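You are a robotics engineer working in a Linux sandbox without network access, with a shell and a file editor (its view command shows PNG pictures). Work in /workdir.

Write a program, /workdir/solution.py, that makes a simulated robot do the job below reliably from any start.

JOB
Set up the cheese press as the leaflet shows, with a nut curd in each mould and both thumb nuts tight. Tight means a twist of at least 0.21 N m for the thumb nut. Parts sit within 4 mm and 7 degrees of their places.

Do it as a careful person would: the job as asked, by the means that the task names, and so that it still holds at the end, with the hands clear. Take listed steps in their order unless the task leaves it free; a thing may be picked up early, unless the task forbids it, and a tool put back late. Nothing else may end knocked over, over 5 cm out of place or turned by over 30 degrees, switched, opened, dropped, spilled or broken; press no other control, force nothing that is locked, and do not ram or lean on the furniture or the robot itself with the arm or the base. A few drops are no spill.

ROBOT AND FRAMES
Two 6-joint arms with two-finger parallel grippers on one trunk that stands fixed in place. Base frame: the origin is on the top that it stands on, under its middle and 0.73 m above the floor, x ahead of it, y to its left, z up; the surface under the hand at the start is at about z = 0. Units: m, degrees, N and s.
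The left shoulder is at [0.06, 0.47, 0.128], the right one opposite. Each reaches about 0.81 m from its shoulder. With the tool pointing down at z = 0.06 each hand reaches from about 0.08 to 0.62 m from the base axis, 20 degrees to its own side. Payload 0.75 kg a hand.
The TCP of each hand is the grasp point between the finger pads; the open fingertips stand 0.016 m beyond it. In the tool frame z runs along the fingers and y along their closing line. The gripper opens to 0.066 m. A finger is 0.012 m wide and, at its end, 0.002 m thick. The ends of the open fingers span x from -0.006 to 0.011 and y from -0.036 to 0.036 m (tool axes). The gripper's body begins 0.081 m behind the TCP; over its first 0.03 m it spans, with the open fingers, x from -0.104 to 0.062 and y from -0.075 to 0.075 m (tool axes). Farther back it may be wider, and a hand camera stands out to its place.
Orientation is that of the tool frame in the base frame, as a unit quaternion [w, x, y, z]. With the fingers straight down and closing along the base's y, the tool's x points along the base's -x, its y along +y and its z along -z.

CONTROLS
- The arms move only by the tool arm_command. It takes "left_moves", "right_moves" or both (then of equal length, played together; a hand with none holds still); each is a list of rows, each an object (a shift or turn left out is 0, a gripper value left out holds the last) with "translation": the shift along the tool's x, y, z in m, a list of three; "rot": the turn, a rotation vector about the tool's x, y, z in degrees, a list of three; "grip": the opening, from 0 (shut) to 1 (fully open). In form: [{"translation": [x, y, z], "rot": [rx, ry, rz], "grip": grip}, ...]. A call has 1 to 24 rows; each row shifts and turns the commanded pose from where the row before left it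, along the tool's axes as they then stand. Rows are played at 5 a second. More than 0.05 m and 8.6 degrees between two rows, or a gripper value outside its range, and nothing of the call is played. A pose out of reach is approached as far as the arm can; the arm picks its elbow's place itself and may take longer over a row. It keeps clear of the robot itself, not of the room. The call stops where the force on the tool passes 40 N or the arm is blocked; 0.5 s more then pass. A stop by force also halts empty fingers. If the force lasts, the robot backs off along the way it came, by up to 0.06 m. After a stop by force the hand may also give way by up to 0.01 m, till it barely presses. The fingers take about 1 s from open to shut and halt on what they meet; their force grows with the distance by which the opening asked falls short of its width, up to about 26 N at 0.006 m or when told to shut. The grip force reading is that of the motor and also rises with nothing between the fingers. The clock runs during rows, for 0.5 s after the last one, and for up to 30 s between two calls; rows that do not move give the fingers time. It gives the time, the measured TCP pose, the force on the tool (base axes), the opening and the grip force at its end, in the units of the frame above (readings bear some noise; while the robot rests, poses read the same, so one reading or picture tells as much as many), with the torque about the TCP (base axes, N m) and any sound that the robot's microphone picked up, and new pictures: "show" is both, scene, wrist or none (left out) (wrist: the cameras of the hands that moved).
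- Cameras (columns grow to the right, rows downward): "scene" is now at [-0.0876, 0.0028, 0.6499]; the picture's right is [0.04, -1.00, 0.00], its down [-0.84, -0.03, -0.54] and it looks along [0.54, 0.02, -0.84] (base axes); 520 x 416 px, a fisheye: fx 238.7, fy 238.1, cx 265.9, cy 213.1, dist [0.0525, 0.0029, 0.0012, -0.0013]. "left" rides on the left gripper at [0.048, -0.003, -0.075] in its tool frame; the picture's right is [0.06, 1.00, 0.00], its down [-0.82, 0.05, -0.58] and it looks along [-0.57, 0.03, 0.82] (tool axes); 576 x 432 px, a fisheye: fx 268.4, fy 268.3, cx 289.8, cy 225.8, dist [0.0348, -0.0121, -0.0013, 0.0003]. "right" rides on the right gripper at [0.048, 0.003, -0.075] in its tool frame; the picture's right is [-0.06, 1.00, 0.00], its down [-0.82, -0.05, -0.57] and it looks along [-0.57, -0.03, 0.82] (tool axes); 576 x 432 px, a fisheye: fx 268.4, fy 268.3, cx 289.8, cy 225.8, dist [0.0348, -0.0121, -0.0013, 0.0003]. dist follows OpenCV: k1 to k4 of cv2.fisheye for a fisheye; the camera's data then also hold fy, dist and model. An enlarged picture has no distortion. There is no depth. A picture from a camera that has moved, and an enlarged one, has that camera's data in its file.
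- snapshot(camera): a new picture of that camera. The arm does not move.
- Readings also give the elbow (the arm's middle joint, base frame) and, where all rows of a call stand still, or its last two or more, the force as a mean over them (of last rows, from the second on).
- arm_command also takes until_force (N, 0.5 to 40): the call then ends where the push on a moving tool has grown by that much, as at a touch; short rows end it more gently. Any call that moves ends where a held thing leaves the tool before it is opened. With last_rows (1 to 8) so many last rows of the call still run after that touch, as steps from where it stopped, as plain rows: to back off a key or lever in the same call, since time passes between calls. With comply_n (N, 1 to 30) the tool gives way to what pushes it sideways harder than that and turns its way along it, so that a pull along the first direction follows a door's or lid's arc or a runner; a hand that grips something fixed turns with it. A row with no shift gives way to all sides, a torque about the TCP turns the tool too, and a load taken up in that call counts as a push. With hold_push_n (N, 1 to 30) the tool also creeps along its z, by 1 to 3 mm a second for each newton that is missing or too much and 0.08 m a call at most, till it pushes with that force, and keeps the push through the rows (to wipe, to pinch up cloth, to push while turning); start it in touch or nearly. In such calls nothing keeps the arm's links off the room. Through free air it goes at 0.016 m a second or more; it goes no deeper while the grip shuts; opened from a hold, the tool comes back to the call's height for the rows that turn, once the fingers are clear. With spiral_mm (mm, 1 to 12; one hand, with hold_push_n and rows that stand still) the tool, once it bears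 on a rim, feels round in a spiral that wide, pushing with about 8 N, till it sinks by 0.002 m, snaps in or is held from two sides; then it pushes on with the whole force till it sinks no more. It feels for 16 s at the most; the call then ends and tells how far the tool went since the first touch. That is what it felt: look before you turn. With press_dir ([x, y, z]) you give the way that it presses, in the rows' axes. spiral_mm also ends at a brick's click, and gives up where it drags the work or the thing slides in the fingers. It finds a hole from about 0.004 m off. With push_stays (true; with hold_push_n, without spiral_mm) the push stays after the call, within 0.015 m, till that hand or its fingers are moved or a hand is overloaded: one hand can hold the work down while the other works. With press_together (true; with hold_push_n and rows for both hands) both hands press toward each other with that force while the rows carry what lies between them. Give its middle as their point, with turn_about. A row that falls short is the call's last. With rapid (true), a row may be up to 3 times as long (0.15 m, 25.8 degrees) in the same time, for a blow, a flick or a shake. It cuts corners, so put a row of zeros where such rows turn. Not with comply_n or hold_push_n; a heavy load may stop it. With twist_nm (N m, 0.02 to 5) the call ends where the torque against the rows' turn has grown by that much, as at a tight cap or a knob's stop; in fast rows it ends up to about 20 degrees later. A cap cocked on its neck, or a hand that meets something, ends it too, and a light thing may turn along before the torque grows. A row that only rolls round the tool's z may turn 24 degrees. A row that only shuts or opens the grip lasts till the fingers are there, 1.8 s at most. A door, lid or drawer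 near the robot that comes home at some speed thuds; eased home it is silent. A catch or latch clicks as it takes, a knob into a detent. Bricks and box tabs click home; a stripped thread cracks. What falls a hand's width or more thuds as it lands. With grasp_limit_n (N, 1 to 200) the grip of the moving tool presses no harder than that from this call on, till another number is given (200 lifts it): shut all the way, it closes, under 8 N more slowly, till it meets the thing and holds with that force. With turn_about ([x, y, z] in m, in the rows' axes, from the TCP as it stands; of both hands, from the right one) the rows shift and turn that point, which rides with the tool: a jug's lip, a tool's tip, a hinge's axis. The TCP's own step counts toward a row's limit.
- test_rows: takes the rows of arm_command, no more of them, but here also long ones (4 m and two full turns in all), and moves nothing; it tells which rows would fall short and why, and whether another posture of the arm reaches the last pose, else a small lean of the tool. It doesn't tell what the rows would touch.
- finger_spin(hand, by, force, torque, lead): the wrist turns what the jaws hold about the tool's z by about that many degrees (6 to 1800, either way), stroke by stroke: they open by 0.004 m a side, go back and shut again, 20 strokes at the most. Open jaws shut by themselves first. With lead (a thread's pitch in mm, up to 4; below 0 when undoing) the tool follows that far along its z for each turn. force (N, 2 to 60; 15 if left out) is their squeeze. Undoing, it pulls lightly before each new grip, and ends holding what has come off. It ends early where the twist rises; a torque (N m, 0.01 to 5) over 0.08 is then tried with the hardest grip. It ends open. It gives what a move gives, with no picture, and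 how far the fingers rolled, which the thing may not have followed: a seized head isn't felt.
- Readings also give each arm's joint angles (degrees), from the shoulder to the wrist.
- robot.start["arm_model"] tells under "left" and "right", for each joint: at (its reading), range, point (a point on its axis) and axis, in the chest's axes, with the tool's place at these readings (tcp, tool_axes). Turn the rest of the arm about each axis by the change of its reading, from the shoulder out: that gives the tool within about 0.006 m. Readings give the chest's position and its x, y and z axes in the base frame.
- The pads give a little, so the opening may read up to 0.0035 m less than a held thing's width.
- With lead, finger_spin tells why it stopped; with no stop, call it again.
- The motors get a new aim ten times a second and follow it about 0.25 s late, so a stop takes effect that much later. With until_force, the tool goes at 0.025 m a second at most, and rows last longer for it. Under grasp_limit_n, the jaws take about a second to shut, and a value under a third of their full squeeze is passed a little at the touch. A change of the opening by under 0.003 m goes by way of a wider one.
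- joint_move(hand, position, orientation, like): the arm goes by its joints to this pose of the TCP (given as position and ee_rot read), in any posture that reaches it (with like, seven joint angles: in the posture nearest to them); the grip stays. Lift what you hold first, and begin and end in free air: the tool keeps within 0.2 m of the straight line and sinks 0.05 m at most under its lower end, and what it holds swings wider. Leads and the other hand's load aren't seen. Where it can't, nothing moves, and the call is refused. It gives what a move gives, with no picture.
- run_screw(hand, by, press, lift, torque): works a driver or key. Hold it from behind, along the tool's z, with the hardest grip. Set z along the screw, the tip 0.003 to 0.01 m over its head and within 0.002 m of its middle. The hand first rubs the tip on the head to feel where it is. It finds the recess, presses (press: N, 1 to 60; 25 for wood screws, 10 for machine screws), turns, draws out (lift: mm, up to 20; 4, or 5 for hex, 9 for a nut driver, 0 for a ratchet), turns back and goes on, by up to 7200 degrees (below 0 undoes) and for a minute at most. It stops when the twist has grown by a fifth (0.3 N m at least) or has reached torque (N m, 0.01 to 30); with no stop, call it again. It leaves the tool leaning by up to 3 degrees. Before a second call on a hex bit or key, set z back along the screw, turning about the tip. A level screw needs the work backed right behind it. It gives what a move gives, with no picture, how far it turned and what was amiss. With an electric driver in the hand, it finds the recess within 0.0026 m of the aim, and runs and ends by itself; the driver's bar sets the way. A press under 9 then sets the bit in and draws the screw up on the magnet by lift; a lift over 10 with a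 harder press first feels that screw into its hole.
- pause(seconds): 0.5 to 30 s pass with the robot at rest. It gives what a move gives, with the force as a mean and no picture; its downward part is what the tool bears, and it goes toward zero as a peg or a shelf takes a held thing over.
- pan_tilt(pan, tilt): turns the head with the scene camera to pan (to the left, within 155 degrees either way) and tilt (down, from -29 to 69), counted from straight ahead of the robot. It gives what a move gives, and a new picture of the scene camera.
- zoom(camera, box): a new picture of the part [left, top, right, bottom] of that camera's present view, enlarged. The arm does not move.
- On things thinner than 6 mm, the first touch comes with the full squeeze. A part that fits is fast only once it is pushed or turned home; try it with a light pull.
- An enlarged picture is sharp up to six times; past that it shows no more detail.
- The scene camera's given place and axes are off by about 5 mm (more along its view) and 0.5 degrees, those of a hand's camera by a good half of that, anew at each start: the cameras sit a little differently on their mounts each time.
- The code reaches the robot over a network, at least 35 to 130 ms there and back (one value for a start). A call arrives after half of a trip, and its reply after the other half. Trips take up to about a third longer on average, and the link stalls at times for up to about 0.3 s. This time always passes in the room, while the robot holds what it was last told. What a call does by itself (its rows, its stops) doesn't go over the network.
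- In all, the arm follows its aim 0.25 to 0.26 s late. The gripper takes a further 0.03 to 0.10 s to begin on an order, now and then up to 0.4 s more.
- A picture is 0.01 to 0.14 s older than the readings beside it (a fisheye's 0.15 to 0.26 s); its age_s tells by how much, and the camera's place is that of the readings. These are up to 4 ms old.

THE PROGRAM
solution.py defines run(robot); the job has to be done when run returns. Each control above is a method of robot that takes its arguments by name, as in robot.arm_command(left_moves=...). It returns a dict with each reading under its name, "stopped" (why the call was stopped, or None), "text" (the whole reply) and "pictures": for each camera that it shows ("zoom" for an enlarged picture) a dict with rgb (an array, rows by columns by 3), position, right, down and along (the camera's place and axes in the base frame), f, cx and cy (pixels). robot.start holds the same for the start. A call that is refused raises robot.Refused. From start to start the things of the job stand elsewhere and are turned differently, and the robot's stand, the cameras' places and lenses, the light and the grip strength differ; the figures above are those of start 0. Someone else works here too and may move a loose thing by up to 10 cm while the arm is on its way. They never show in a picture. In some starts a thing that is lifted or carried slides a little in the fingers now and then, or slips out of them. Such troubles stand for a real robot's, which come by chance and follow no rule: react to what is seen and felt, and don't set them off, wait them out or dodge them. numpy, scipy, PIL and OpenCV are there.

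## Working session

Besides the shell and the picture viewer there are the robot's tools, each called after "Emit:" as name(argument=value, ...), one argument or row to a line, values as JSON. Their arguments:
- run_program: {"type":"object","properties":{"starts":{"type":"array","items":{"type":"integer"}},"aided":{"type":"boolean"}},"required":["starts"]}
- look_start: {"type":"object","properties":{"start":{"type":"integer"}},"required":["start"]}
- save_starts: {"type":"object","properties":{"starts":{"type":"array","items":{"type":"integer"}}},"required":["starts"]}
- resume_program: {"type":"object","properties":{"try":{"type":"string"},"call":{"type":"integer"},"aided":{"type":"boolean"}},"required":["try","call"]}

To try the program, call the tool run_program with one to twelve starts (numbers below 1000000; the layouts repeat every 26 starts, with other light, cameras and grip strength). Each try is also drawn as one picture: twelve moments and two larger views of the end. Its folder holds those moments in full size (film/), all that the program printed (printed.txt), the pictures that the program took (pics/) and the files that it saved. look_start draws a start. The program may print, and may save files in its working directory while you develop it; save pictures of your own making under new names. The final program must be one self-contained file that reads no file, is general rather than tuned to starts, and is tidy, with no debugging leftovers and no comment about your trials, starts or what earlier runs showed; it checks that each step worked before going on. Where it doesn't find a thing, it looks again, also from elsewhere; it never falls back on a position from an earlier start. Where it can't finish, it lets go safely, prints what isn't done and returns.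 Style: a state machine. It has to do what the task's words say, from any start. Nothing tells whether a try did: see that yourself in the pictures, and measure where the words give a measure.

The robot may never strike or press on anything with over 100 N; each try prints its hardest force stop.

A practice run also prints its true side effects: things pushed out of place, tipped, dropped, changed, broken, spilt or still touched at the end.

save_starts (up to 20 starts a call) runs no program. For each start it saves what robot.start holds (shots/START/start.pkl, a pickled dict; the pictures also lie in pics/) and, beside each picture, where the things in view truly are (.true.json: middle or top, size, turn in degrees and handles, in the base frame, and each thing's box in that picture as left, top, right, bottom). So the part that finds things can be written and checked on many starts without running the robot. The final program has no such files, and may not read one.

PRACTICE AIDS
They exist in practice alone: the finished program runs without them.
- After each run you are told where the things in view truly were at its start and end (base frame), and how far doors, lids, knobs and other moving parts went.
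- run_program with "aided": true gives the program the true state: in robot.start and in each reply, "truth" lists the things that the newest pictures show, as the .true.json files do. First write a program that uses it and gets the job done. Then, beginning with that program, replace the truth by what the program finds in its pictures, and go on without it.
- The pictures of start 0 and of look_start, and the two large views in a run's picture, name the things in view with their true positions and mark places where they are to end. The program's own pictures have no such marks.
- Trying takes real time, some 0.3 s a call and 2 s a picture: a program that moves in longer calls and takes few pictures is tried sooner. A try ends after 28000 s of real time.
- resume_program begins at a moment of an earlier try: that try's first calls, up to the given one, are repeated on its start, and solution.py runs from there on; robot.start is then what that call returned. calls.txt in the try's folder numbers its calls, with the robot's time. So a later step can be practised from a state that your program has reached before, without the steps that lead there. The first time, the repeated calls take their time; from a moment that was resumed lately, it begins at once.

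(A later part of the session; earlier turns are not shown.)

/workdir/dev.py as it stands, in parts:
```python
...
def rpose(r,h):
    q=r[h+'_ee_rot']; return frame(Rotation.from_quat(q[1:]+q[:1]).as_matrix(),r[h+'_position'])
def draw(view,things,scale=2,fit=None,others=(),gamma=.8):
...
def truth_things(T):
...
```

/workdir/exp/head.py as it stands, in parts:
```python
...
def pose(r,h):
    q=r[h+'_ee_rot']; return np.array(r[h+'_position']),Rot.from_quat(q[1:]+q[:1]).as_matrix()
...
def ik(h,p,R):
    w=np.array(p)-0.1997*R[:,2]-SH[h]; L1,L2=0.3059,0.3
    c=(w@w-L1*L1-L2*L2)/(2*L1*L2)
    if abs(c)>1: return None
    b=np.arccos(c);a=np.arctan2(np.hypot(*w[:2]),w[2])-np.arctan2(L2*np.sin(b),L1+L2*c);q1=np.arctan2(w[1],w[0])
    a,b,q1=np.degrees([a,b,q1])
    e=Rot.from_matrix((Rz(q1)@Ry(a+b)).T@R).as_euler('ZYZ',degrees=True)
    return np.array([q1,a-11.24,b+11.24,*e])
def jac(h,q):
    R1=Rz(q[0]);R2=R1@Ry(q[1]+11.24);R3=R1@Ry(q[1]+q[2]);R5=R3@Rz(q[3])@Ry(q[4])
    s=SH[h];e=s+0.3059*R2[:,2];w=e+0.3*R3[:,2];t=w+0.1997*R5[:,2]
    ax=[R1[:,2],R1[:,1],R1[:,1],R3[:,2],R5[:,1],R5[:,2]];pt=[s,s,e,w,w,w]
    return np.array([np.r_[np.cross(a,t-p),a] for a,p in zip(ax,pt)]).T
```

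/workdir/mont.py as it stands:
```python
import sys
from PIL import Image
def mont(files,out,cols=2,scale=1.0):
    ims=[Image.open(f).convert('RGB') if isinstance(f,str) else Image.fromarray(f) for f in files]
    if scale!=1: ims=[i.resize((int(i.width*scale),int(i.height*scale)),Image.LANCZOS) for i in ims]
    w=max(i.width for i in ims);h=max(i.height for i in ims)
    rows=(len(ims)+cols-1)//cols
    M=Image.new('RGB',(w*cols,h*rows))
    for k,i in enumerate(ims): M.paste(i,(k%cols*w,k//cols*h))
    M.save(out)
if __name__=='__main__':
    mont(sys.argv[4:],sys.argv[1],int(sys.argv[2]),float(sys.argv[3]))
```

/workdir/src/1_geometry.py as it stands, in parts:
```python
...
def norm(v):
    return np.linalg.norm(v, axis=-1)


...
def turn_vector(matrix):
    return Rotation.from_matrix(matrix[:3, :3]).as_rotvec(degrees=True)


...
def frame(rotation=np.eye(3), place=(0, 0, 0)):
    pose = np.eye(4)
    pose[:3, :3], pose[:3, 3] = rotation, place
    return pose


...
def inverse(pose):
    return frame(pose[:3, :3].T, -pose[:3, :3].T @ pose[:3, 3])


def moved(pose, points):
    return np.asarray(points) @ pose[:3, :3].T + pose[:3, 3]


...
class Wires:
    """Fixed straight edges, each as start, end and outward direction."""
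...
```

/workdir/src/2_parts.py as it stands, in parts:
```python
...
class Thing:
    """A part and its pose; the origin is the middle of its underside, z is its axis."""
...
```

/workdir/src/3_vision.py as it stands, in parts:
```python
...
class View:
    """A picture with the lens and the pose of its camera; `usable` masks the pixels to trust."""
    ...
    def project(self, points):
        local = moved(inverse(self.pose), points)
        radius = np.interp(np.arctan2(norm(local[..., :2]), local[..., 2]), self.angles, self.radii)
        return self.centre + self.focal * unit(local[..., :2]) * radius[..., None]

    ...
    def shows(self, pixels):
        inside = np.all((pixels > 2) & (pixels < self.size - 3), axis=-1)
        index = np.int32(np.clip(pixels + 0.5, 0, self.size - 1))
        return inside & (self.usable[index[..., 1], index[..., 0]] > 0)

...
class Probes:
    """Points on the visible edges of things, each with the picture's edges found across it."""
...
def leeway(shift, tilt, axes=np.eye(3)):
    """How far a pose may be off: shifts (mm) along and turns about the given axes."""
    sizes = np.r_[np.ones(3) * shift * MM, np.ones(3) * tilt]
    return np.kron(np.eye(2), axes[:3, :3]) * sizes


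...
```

View /workdir/v/a.png

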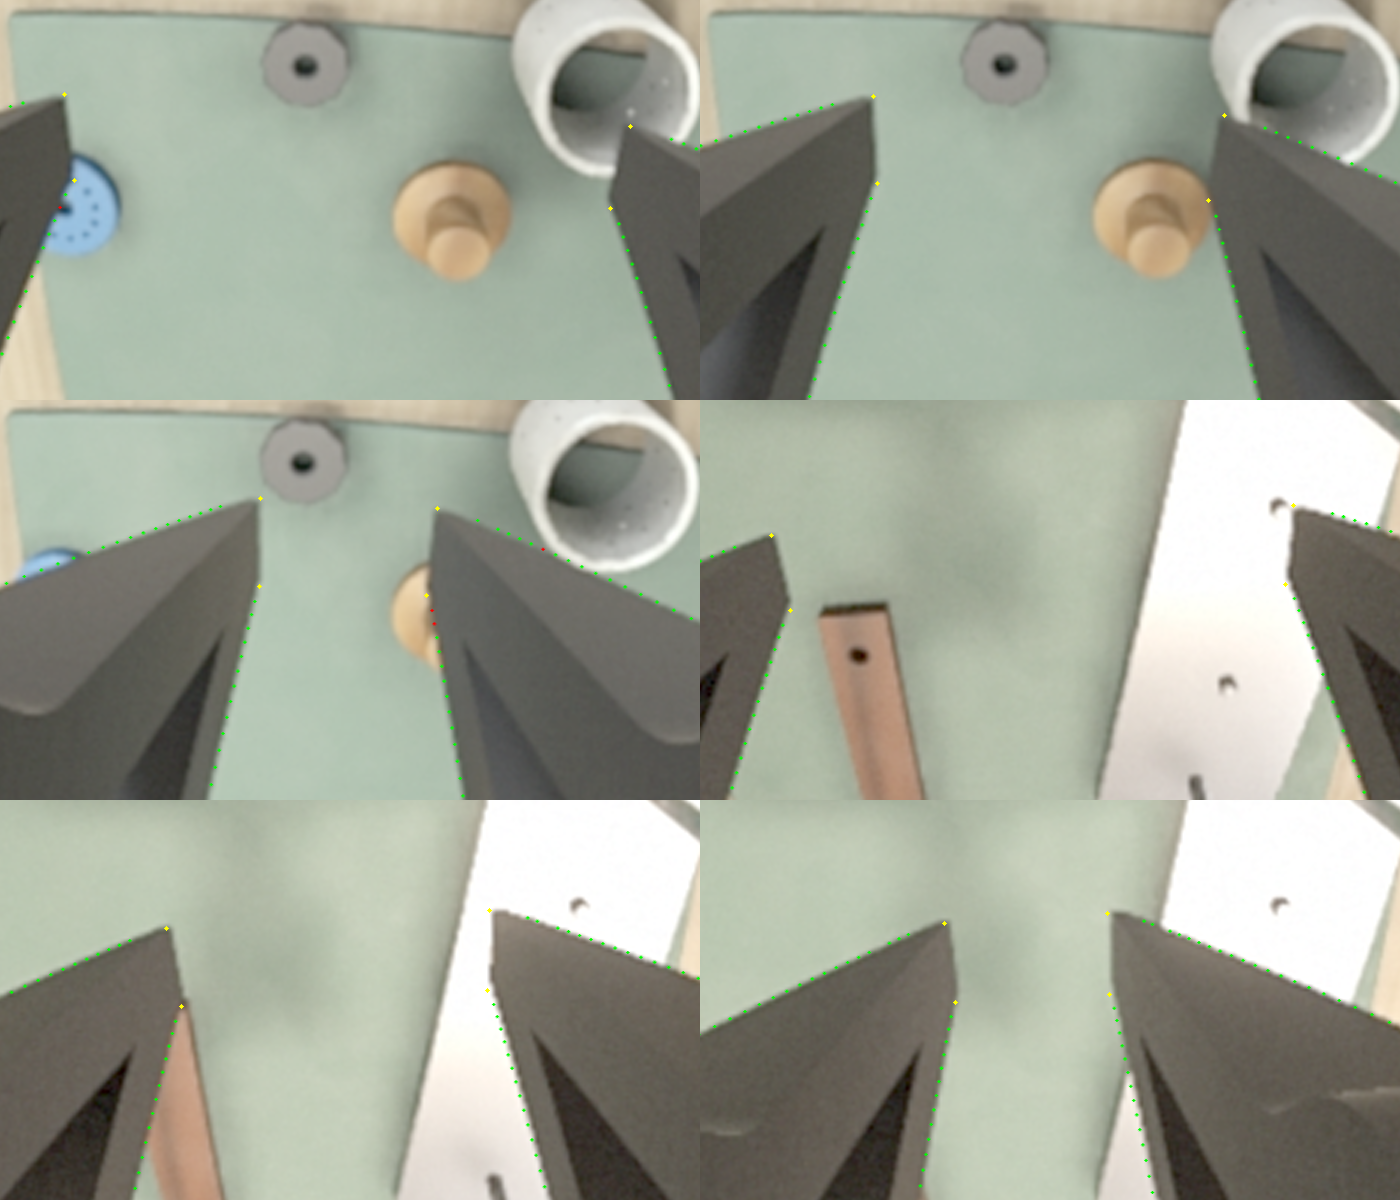

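```bash
cd /workdir; cat >> src/2_parts.py <<'E'
# ---------------------------------------------------------------- the gripper
# Points of a finger in mm: x and z in the tool frame, y outward from its tip.

FINGER_EDGES = [((-2.0, 0.26, 14), (-25.1, 6.7, -50), (-1, 0, 0)),
                ((9.3, 3.75, 14), (17.6, 22.0, -28), (1, 1, 0))]
FINGER_LUMPS = [[(-2, 0, 16), (9, 0, 16), (9, 3, 16), (-29, 7, -58), (-29, 28, -58), (20, 5, -40), (20, 27, -40)],
                [(x, y, z) for y in (6, 29) for x, z in ((20, -39), (29, -46), (31, -55), (22, -80), (-22, -80), (-22, -58))]]


def finger_points(points, side, opening):
    return (np.array(points) * MM + Y * opening / 2) * [1, side, 1]


def finger_edges(opening):
    return Wires([(*finger_points((a, b), side, opening), np.array(out) * [1, side, 1])
                  for side in (-1, 1) for a, b, out in FINGER_EDGES])


def mask_fingers(view, tool, opening):
    for side, lump in itertools.product((-1, 1), FINGER_LUMPS):
        corners = moved(tool, finger_points(lump, side, opening))
        points = np.vstack([np.linspace(a, b, 6) for a, b in itertools.combinations(corners, 2)])
        hull = cv2.convexHull(np.int32(view.project(points)))
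        cv2.fillConvexPoly(view.usable, hull, 0)
        cv2.polylines(view.usable, [hull], True, 0, 5)


E
cat > exp/t2.py <<'E'
exec(open('dev.py').read())
out={}
for s in (0,2,3,5,7,10):
    T,L=pickle.load(open(f'runs/005_start{s}/log.pkl','rb'))
    W=truth_things(T)
    V=[View(l[3]) for l in L if l[0]=='zoom' and l[1]=='scene']
    f=Fit(V,[w for w in W if w.kind!='board'],leeway(6,.6),V[0].eye,starts=8,spacing=10)
    print('== scene',s,round(f.support,2),turn_vector(f.motion),(moved(f.motion,V[0].eye)-V[0].eye)*1000)
    for v in V: v.pose=inverse(f.motion)@v.pose
    for w in W:
        f=Fit(V,[w],leeway([1,1,.1],[.01,.01,.5]) if not w.t['tilt'] else leeway(1,1),w.middle,[o for o in W if o is not w],starts=8); w.pose=f.motion@w.pose
    mount={};H=[]
    for l in L:
        if l[0]!='pic' or l[1]=='scene': continue
        h=l[1]; v=View(l[3]); tool=rpose(l[4],h); w=l[4][h+'_width']
        if h not in mount:
            f=Fit([v],[Thing('finger',tool,[finger_edges(w)])],leeway(3,.1),v.eye)
            mount[h]=inverse(f.motion@tool)@v.pose; print(h,'mount',mount[h][:3,3]*1000,round(f.support,2)); E=np.eye(4); first=True
        if l[2].startswith('finger') and not first: continue
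        g=frame(E[:3,:3]@tool[:3,:3],tool[:3,3]+E[:3,3])
        v.pose=g@mount[h]; mask_fingers(v,g,w)
        t=time.time(); f=Fit([v],W,leeway(6,3) if first else leeway(4,2),g[:3,3]+[0,0,.05],starts=60,spacing=7); first=False
        v.pose=inverse(f.motion)@v.pose; g=v.pose@inverse(mount[h]); E=frame(g[:3,:3]@tool[:3,:3].T,g[:3,3]-tool[:3,3])
        if s in(0,7) and l[2]!='high': print(h,l[2][-6:],tool[:3,3],'sup',round(f.support,2),f.count,'dp',E[:3,3]*1000,'dr',turn_vector(E),round(time.time()-t,2))
        H.append((h,v,tool,g,f.support,l[2],w))
    out[s]=(W,V,H)
pickle.dump(out,open('exp/reg.pkl','wb'))
W,V,H=out[7]
mont([draw(x[1],W,2) for x in H[1:16:3]+H[12:13]],'v/a.png',2,.75)
E
python3 -c "exec(open('exp/t2.py').read())"
```

```text
== scene 0 0.7 [ 0.36  0.4  -0.45] [  7.69  -3.04 -10.56]
left mount [ 44.37  -2.11 -68.41] 0.94
left inger1 [0.33 0.3  0.23] sup 0.74 401 dp [ 1.36 -0.15  0.94] dr [ 0.27  1.04 -0.83] 0.12
left n disc [0.21 0.18 0.09] sup 0.75 402 dp [1.79 2.15 0.41] dr [ 0.73  0.72 -0.72] 0.11
left  mould [0.42 0.26 0.12] sup 0.74 275 dp [0.59 1.3  1.14] dr [ 0.08  0.8  -1.06] 0.11
left t curd [0.29 0.   0.2 ] sup 0.68 403 dp [4.   1.96 1.24] dr [ 0.84  1.16 -1.07] 0.13
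left t curd [ 0.21 -0.02  0.18] sup 0.75 351 dp [2.33 1.96 0.72] dr [ 0.9   0.71 -0.96] 0.12
left llower [0.37 0.18 0.11] sup 0.73 559 dp [0.85 0.69 0.82] dr [ 0.63  0.74 -0.87] 0.16
left mb nut [0.31 0.25 0.09] sup 0.68 371 dp [0.39 1.15 0.79] dr [ 0.46  0.75 -0.86] 0.13
right mount [ 48.8    4.97 -74.81] 0.96
right inger1 [ 0.33 -0.3   0.24] sup 0.71 461 dp [1.03 0.37 2.02] dr [-0.11  0.96  1.54] 0.14
right s base [ 0.24 -0.19  0.21] sup 0.76 407 dp [ 2.51 -0.58  0.68] dr [-0.8   0.64  1.47] 0.13
right n disc [ 0.31 -0.37  0.2 ] sup 0.72 305 dp [2.29 0.31 2.16] dr [0.13 0.99 1.33] 0.11
right  mould [ 0.53 -0.4   0.11] sup 0.86 180 dp [ 1.45 -1.01  1.59] dr [0.65 0.85 1.25] 0.09
right t curd [0.3 0.  0.2] sup 0.76 315 dp [-0.04 -1.06 -1.  ] dr [-0.73  0.4   1.61] 0.11
right t curd [ 0.21 -0.02  0.19] sup 0.83 387 dp [ 1.67 -1.36 -0.38] dr [-0.83  0.49  1.69] 0.09
right spring [ 0.4 -0.4  0.1] sup 0.68 230 dp [ 2.94 -0.53  0.94] dr [0.47 1.38 1.49] 0.1
right mb nut [ 0.34 -0.47  0.09] sup 0.58 175 dp [ 1.04 -0.3   2.05] dr [0.02 0.91 1.03] 0.09
== scene 2 0.69 [-0.06 -0.65 -0.25] [ 3.71 -0.61 -5.23]
left mount [ 49.49  -3.45 -77.52] 0.96
right mount [ 48.13   0.51 -75.02] 0.96
== scene 3 0.69 [ 0.24  0.84 -0.24] [-4.05  3.14  8.91]
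left mount [ 45.78  -2.46 -69.79] 0.97
right mount [ 48.43   2.85 -77.76] 0.96
== scene 5 0.73 [0.35 0.35 0.16] [4.34 2.8  0.31]
left mount [ 42.8   -0.75 -69.36] 0.98
right mount [ 47.81   1.93 -78.65] 0.96
== scene 7 0.67 [0.17 0.41 0.16] [-3.07 -1.11 13.14]
left mount [ 48.89  -1.48 -77.27] 0.97
left inger1 [0.33 0.3  0.24] sup 0.78 336 dp [-1.21  0.99  1.28] dr [-0.92  2.35  0.52] 0.08
left  mould [0.17 0.06 0.12] sup 0.77 385 dp [ 1.55  7.31 -1.18] dr [0.71 2.25 0.94] 0.08
left llower [0.32 0.21 0.11] sup 0.73 380 dp [-1.14  3.29  1.3 ] dr [-0.26  2.28  1.4 ] 0.08
left spring [0.41 0.27 0.08] sup 0.78 237 dp [-2.09  2.02  1.19] dr [-0.97  1.83  1.39] 0.07
left mb nut [0.18 0.2  0.09] sup 0.76 312 dp [-0.68  5.18 -1.92] dr [0.71 1.57 1.46] 0.08
right mount [ 52.74   7.7  -78.09] 0.97
right inger1 [ 0.33 -0.3   0.24] sup 0.68 430 dp [ 4.27 -4.52  1.64] dr [-2.9  -0.05 -1.11] 0.1
right s base [ 0.3  -0.15  0.21] sup 0.71 352 dp [ 6.74 -6.54  1.72] dr [-2.46 -1.57 -0.72] 0.1
right  mould [ 0.38 -0.37  0.12] sup 0.8 301 dp [ 1.97 -3.52  1.99] dr [-3.32  0.4  -0.02] 0.11
right spring [ 0.48 -0.33  0.21] sup 0.85 232 dp [ 2.58 -1.53  1.54] dr [-3.37  0.39 -1.06] 0.09
right mb nut [ 0.46 -0.43  0.09] sup 0.69 207 dp [ 1.46 -1.33  1.42] dr [-2.55  1.22  0.31] 0.09
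== scene 10 0.67 [-0.28 -0.51 -0.22] [ 2.61  0.98 -2.34]
left mount [ 48.6   -0.94 -78.67] 0.96
right mount [ 49.44   1.77 -76.64] 0.92
```

View /workdir/v/a.png

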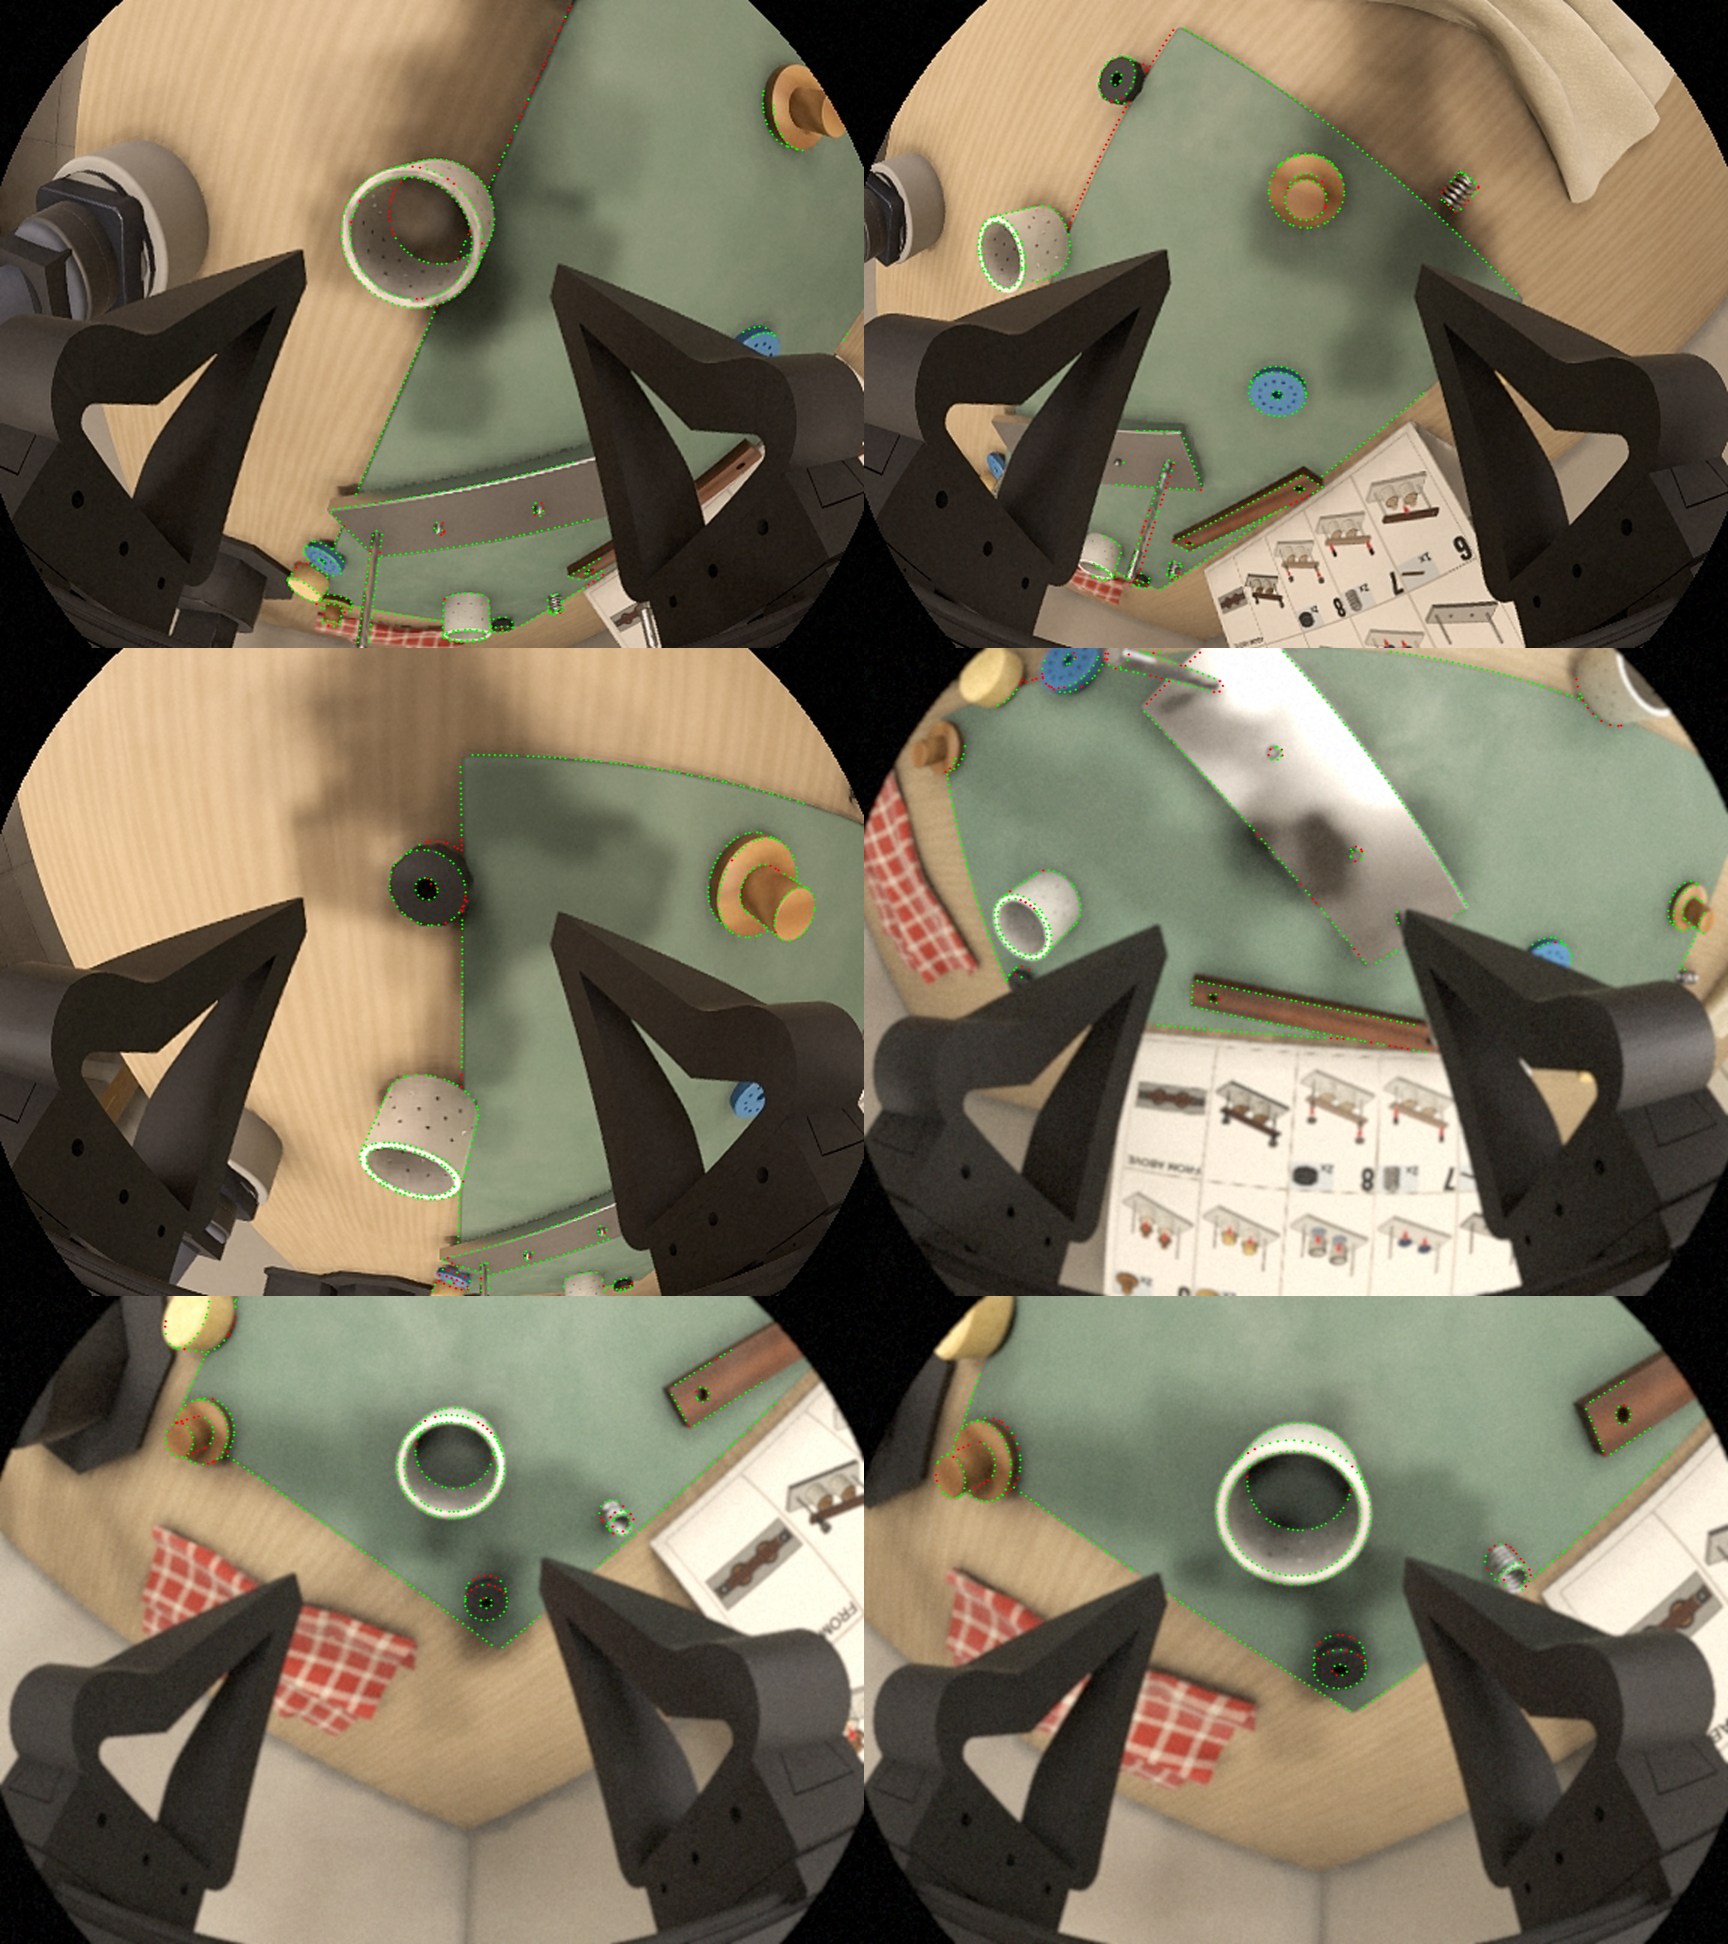

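```bash
cd /workdir; cat > exp/t3.py <<'E'
exec(open('exp/head.py').read())
exec(open('dev.py').read())
out=pickle.load(open('exp/reg.pkl','rb'))
for s,(W,V,H) in out.items():
  for hand in('left','right'):
    A=[];b=[]
    for h,v,tool,g,sup,tag,w in H:
        if h!=hand or sup<.6: continue
        q=ik(h,tool[:3,3],tool[:3,:3]); J=jac(h,q); J[:3]*=np.pi/180*1000
        A.append(np.hstack([J*1.5,np.kron(np.eye(2),tool[:3,:3])*[1,1,1,.3,.3,.3],np.eye(6)*[3,3,3,.3,.3,.3]])); b.append(np.r_[(g-tool)[:3,3]*1000,turn_vector(g[:3,:3]@tool[:3,:3].T)])
    if len(A)<6: continue
    sg=np.tile([.5,.5,.5,.15,.15,.15],len(A)); A=np.vstack(A)/sg[:,None]; b=np.concatenate(b)/sg
    x=np.linalg.solve(A.T@A+np.eye(18),A.T@b); r=((b-A@x)*sg).reshape(-1,6)
    print(s,hand[0],len(r),'max',np.abs(b*sg).reshape(-1,6).max(0).round(1),'res',r.std(0),'dq',x[:6]*1.5)
# dimensions
views=[]
for s,(W,V,H) in out.items():
    for h,v,tool,g,sup,tag,w in H:
        for t in W:
            if t.kind!='board' and t.t['tilt']<3 and norm(t.middle-v.eye)<(.2 if t.kind not in('base','bar') else .27) and v.shows(v.project(t.middle)):
                f=Fit([v],[t],leeway([.7,.7,.2],.15),t.middle,starts=4)
                if f.support>.55: views.append((v,t.at(f.motion@t.pose)))
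def scan(kind,name,setter,vals):
    sc=[]
    for x in vals:
        import copy; sh=copy.deepcopy(SHAPES[kind]); setter(sh,x*MM); tot=n=0
        for v,t in views:
            if t.kind==kind:
                p=Probes(v,[Thing(kind,t.pose,sh)],(),t.middle,leeway(.01,.001),2); tot+=(p.strengths*np.exp(-.5*(p.offsets/.6)**2)).max(1).sum(); n+=len(p.points)
        sc.append(tot/n)
    print(kind,name,'best',round(vals[np.argmax(sc)],2),'of',vals[0],round(vals[-1],2),(np.array(sc)*1000).astype(int))
def st(i,a): return lambda sh,x:[setattr(sh[k],a,x) for k in i]
def cx(i): return lambda sh,x:[setattr(sh[k],'centre',X*x*np.sign(sh[k].centre[0])) for k in i]
r=lambda c,d=.2:c+np.arange(-4,5)*d
scan('base','pinx',cx([1,2]),r(42,.4));scan('base','rodx',cx([3,4]),r(100));scan('base','rodr',st([3,4],'radius'),r(4,.1));scan('base','pinr',st([1,2],'radius'),r(4));scan('base','pinh',st([1,2],'high'),r(21,.6));scan('base','plate',st([0],'height'),r(12,.3));scan('base','round',st([0],'rounding'),r(1,.25))
scan('bar','bore',st([1,2],'bore'),r(5));scan('bar','x',cx([1,2]),r(100))
scan('disc','r',st([0],'radius'),r(24,.1));scan('disc','bore',st([0],'bore'),r(4.7))
scan('mould','r',st([0],'radius'),r(29,.1));scan('mould','bore',st([0],'bore'),r(25,.1))
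scan('curd','r',st([0],'radius'),r(23,.1))
scan('follower','r',st([0],'radius'),r(24,.1));scan('follower','t',st([0],'high'),r(10,.5));scan('follower','k',st([1],'radius'),r(12))
scan('spring','r',st([0],'radius'),r(8.8));scan('spring','b',st([0],'bore'),r(6.2));scan('nut','r',st([0],'radius'),r(15.4));scan('nut','b',st([0],'bore'),r(4.5))
E
python3 -c "exec(open('exp/t3.py').read())"
```

```text
0 l 13 max [4.3 2.1 1.3 0.9 1.2 1.3] res [0.62 0.38 0.33 0.1  0.17 0.14] dq [ 0.28 -0.05  0.25 -0.53  0.59  1.2 ]
0 r 14 max [2.9 2.2 2.7 0.9 1.4 1.8] res [0.79 0.77 0.83 0.28 0.28 0.16] dq [-0.08  0.45 -0.96  0.27  1.54 -1.36]
2 l 15 max [1.8 2.8 3.2 1.1 1.  4.3] res [0.88 0.77 0.56 0.31 0.23 0.09] dq [ 0.02 -0.29  0.17 -0.16  0.05 -3.74]
2 r 13 max [4.2 8.  5.7 3.2 4.2 1.6] res [1.01 0.49 1.1  0.09 0.21 0.1 ] dq [-1.29 -0.37 -0.    3.67  1.33 -1.09]
3 l 16 max [4.8 6.1 2.  3.1 3.  4.9] res [0.83 0.59 0.61 0.29 0.28 0.19] dq [ 0.1   0.32 -0.08 -0.53  2.09 -3.98]
3 r 7 max [5.  7.  3.8 2.9 1.7 4.6] res [1.51 0.63 2.1  0.2  0.49 0.07] dq [-1.24 -0.08 -0.1   2.48 -1.46  2.26]
5 l 13 max [3.9 3.9 1.2 1.  1.5 2.2] res [0.78 0.58 0.72 0.11 0.36 0.08] dq [-0.14 -0.11  0.29  0.21  0.96  1.8 ]
7 l 9 max [3.1 7.3 2.7 1.  2.3 1.5] res [0.71 0.43 1.44 0.11 0.24 0.06] dq [ 0.45 -0.46  0.58 -1.93  1.1  -0.1 ]
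7 r 9 max [6.9 6.5 2.  3.8 1.6 1.1] res [0.31 0.85 0.62 0.27 0.11 0.1 ] dq [ 1.18 -0.7   0.95 -3.01  0.89  2.07]
10 l 13 max [10.4  8.4  8.   5.9  4.6  3.6] res [1.17 0.41 1.28 0.22 0.21 0.13] dq [ 1.08 -0.56 -0.26 -4.44 -2.   -0.78]
base pinx best 42.0 of 40.4 43.6 [671 678 684 689 692 691 689 686 682]
base rodx best 100.0 of 99.2 100.8 [651 666 680 688 692 688 679 666 652]
base rodr best 4.0 of 3.6 4.4 [667 678 687 691 692 687 676 659 640]
base pinr best 3.4 of 3.2 4.8 [694 694 694 693 692 687 683 677 671]
base pinh best 20.4 of 18.6 23.4 [691 691 691 692 692 689 688 687 685]
base plate best 12.6 of 10.8 13.2 [594 623 651 677 692 695 706 691 672]
base round best 0.5 of 0.0 2.0 [696 708 710 703 692 672 646 617 586]Traceback (most recent call last):
  File "<string>", line 1, in <module>
    exec(open('exp/t3.py').read())
    ~~~~^^^^^^^^^^^^^^^^^^^^^^^^^^
  File "<string>", line 36, in <module>
  File "<string>", line 29, in scan
  File "/workdir/src/3_vision.py", line 61, in __init__
    edges = [thing.edges(view.eye) for thing in things]
             ~~~~~~~~~~~^^^^^^^^^^
  File "/workdir/src/2_parts.py", line 51, in edges
    rows = np.vstack([shape.edges(moved(inverse(self.pose), eye)) for shape in self.shapes])
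                      ~~~~~~~~~~~^^^^^^^^^^^^^^^^^^^^^^^^^^^^^^^^
  File "/workdir/src/1_geometry.py", line 126, in edges
    for radius, height, first, second, crease in self.corners():
                                                 ~~~~~~~~~~~~^^
  File "/workdir/src/1_geometry.py", line 114, in corners
    for radius, side in [(self.radius, 1)] * self.outside + [(self.bore, -1)] * (self.bore > 0):
                                                            ~~~~~~~~~~~~~~~~~~^~~~~~~~~~~~~~~~~
TypeError: can't multiply sequence by non-int of type 'numpy.bool'
```

```bash
cd /workdir && ls && wc -l src/* exp/* dev.py && cat src/1_geometry.py
```

```text
dev.py
exp
mont.py
pics
runs
shots
solution.py
src
start0
v
      203 src/1_geometry.py
       87 src/2_parts.py
      167 src/3_vision.py
       13 exp/defl.py
       49 exp/fing.py
       29 exp/g.py
       71 exp/head.py
   653105 exp/reg.pkl
       10 exp/t1.py
       29 exp/t2.py
       41 exp/t3.py
       27 dev.py
   653831 total
"""Sets up the nut cheese press: discs, moulds, curds, followers, cross bar, springs, thumb nuts.

The scene camera maps the table. The arms' readings are some degrees off, so each picture of a
hand's camera is fitted to that map, which tells where the hand truly is, and the part between the
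fingers is measured in the same way. A state machine (class Job) takes the parts in the leaflet's
order and checks each step. Lengths are in m, angles in degrees, poses are 4 x 4 matrices.
"""
import itertools

import cv2
import numpy as np
from scipy import ndimage
from scipy.spatial.transform import Rotation

MM = 0.001
X, Y, Z = np.eye(3)


# ---------------------------------------------------------------- geometry

def norm(v):
    return np.linalg.norm(v, axis=-1)


def unit(v):
    v = np.asarray(v, float)
    return v / np.maximum(norm(v), 1e-12)[..., None]


def wrap(angle):
    return (angle + 180.0) % 360.0 - 180.0


def heading(v):
    return np.degrees(np.arctan2(v[1], v[0]))


def angle_between(a, b):
    return np.degrees(np.arctan2(norm(np.cross(a, b)), np.dot(a, b)))


def turn(vector):
    """The rotation matrix of a rotation vector."""
    return cv2.Rodrigues(np.radians(np.asarray(vector, float)))[0]


def turn_vector(matrix):
    return Rotation.from_matrix(matrix[:3, :3]).as_rotvec(degrees=True)


def swing(a, b):
    """The shortest rotation that takes direction a to direction b."""
    axis = np.cross(unit(a), unit(b))
    return turn(unit(axis if norm(axis) > 1e-9 else np.cross(a, [0.6, 0.8, 0])) * angle_between(a, b))


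def frame(rotation=np.eye(3), place=(0, 0, 0)):
    pose = np.eye(4)
    pose[:3, :3], pose[:3, 3] = rotation, place
    return pose


def shifted(pose, by):
    return frame(pose[:3, :3], pose[:3, 3] + by)


def about(rotation, pivot):
    return frame(rotation, pivot - rotation @ pivot)


def inverse(pose):
    return frame(pose[:3, :3].T, -pose[:3, :3].T @ pose[:3, 3])


def moved(pose, points):
    return np.asarray(points) @ pose[:3, :3].T + pose[:3, 3]


def ring(count):
    angles = np.arange(count) * 2 * np.pi / count
    return np.stack([np.cos(angles), np.sin(angles), 0 * angles], 1)


def ramp(value, zero, one):
    return np.clip((value - zero) / (one - zero), 0, 1)


# ---------------------------------------------------------------- shapes
# A shape gives its visible edges as rows of point, step along the edge and outward direction
# (zero at a crease), tells which sight lines it blocks, and has points on its skin.

def line_edge(a, b, outward):
    count = max(2, int(norm(b - a) / (2 * MM)))
    points = a + (np.arange(count)[:, None] + 0.5) / count * (b - a)
    return np.hstack([points, np.tile(np.r_[(b - a) / count, outward], (count, 1))])


def slab(start, step, low, high):
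    """The stretch of start + t * step that lies between low and high."""
    step = np.where(np.abs(step) < 1e-12, 1e-12, step)
    a, b = (low - start) / step, (high - start) / step
    return np.minimum(a, b), np.maximum(a, b)


class Tube:
    """An upright cylinder with a bore and bevelled ends; its measures are given in mm."""

    def __init__(self, radius, low, high, bore=0, bevels=(0, 0), x=0, outside=True):
        self.radius, self.low, self.high, self.bore = radius * MM, low * MM, high * MM, bore * MM
        self.bevels, self.centre, self.outside = np.array(bevels) * MM, X * x * MM, outside

    def corners(self):
        """Radius, height, the normals (radial, up) of the faces that meet, and if it is a crease."""
        for radius, side in [(self.radius, 1)] * self.outside + [(self.bore, -1)] * (self.bore > 0):
            for height, up, bevel in zip((self.low, self.high), (-1, 1), self.bevels):
                if bevel:
                    yield radius, height - up * bevel, (side, 0), (side, up), up > 0
                    yield radius - side * bevel, height, (side, up), (0, up), False
                else:
                    yield radius, height, (side, 0), (0, up), True

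    def edges(self, eye):
        eye = eye - self.centre
        radial = ring(64)
        rows = []
        for radius, height, first, second, crease in self.corners():
            points = radius * radial + height * Z
            normals = [n[0] * radial + n[1] * Z for n in (first, second)]
            facing = [((eye - points) * n).sum(1) > 0 for n in normals]
            outline = facing[0] ^ facing[1]
            step = np.cross(Z, radial) * radius * 2 * np.pi / len(radial)
            row = np.hstack([points, step, sum(normals) * outline[:, None]])
            rows.append(row[outline | (facing[0] & crease)])
        if self.outside and norm(eye[:2]) > self.radius:
            spread = np.degrees(np.arccos(self.radius / norm(eye[:2])))
            for side in (-1, 1):
                out = turn(Z * (heading(eye) + side * spread))[:, 0]
                rows.append(line_edge(self.radius * out + (self.low + self.bevels[0]) * Z,
                                      self.radius * out + (self.high - self.bevels[1]) * Z, out))
        return np.vstack(rows) + np.r_[self.centre, np.zeros(6)]

    def blocks(self, eye, points):
        start, step = eye - self.centre, points - eye
        a, b = (step[:, :2] ** 2).sum(1) + 1e-15, step[:, :2] @ start[:2]

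        def within(radius):
            root = np.sqrt(np.maximum(b * b - a * (start[:2] @ start[:2] - radius ** 2), 0))
            return (-b - root) / a, (-b + root) / a

        skin = 0.15 * MM
        enter, leave = slab(start[2], step[:, 2], self.low + self.bevels[0] + skin,
                            self.high - self.bevels[1] - skin)
        outer = within(self.radius - skin)
        enter = np.maximum(np.maximum(enter, outer[0]), 0)
        leave = np.minimum(np.minimum(leave, outer[1]), 1)
        inner = within(self.bore + skin)
        return (enter < leave) & ~((inner[0] <= enter) & (leave <= inner[1]))

    def skin(self):
        levels = np.linspace(self.low, self.high, 2 + int((self.high - self.low) / (10 * MM)))
        rim = self.radius * ring(16 if self.radius > 10 * MM else 6)
        return np.vstack([self.centre + rim + level * Z for level in levels])


class Block:
    """A box that stands on z = 0, seen by the edges of its top; its measures are given in mm."""

    def __init__(self, length, width, height, rounding=0):
        self.half = np.array([length, width, 0]) * MM / 2
        self.height, self.rounding = height * MM, rounding * MM

    def edges(self, eye):
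        rows = []
        for out in (X, Y, -X, -Y):
            along = np.cross(Z, out)
            along = along * (abs(along @ self.half) - 2 * self.rounding)
            middle = out * self.half + self.height * Z - 0.3 * self.rounding * (out + Z)
            rows.append(line_edge(middle - along, middle + along, out * ((eye - middle) @ out < 0)))
        return np.vstack(rows)

    def blocks(self, eye, points):
        skin = 0.3 * self.rounding + 0.15 * MM
        enter, leave = slab(eye, points - eye, skin - self.half, self.half + self.height * Z - skin)
        return np.maximum(enter.max(1), 0) < np.minimum(leave.min(1), 1)

    def skin(self):
        spans = [np.linspace(-h, h, 2 + int(h / (6 * MM))) for h in self.half[:2]]
        return np.array([(x, y, self.height) for x in spans[0] for y in spans[1]])


class Wires:
    """Fixed straight edges, each as start, end and outward direction."""

    def __init__(self, lines):
        self.rows = np.vstack([line_edge(*line) for line in lines])

    def edges(self, eye):
        return self.rows

    def blocks(self, eye, points):
        return np.zeros(len(points), bool)
```

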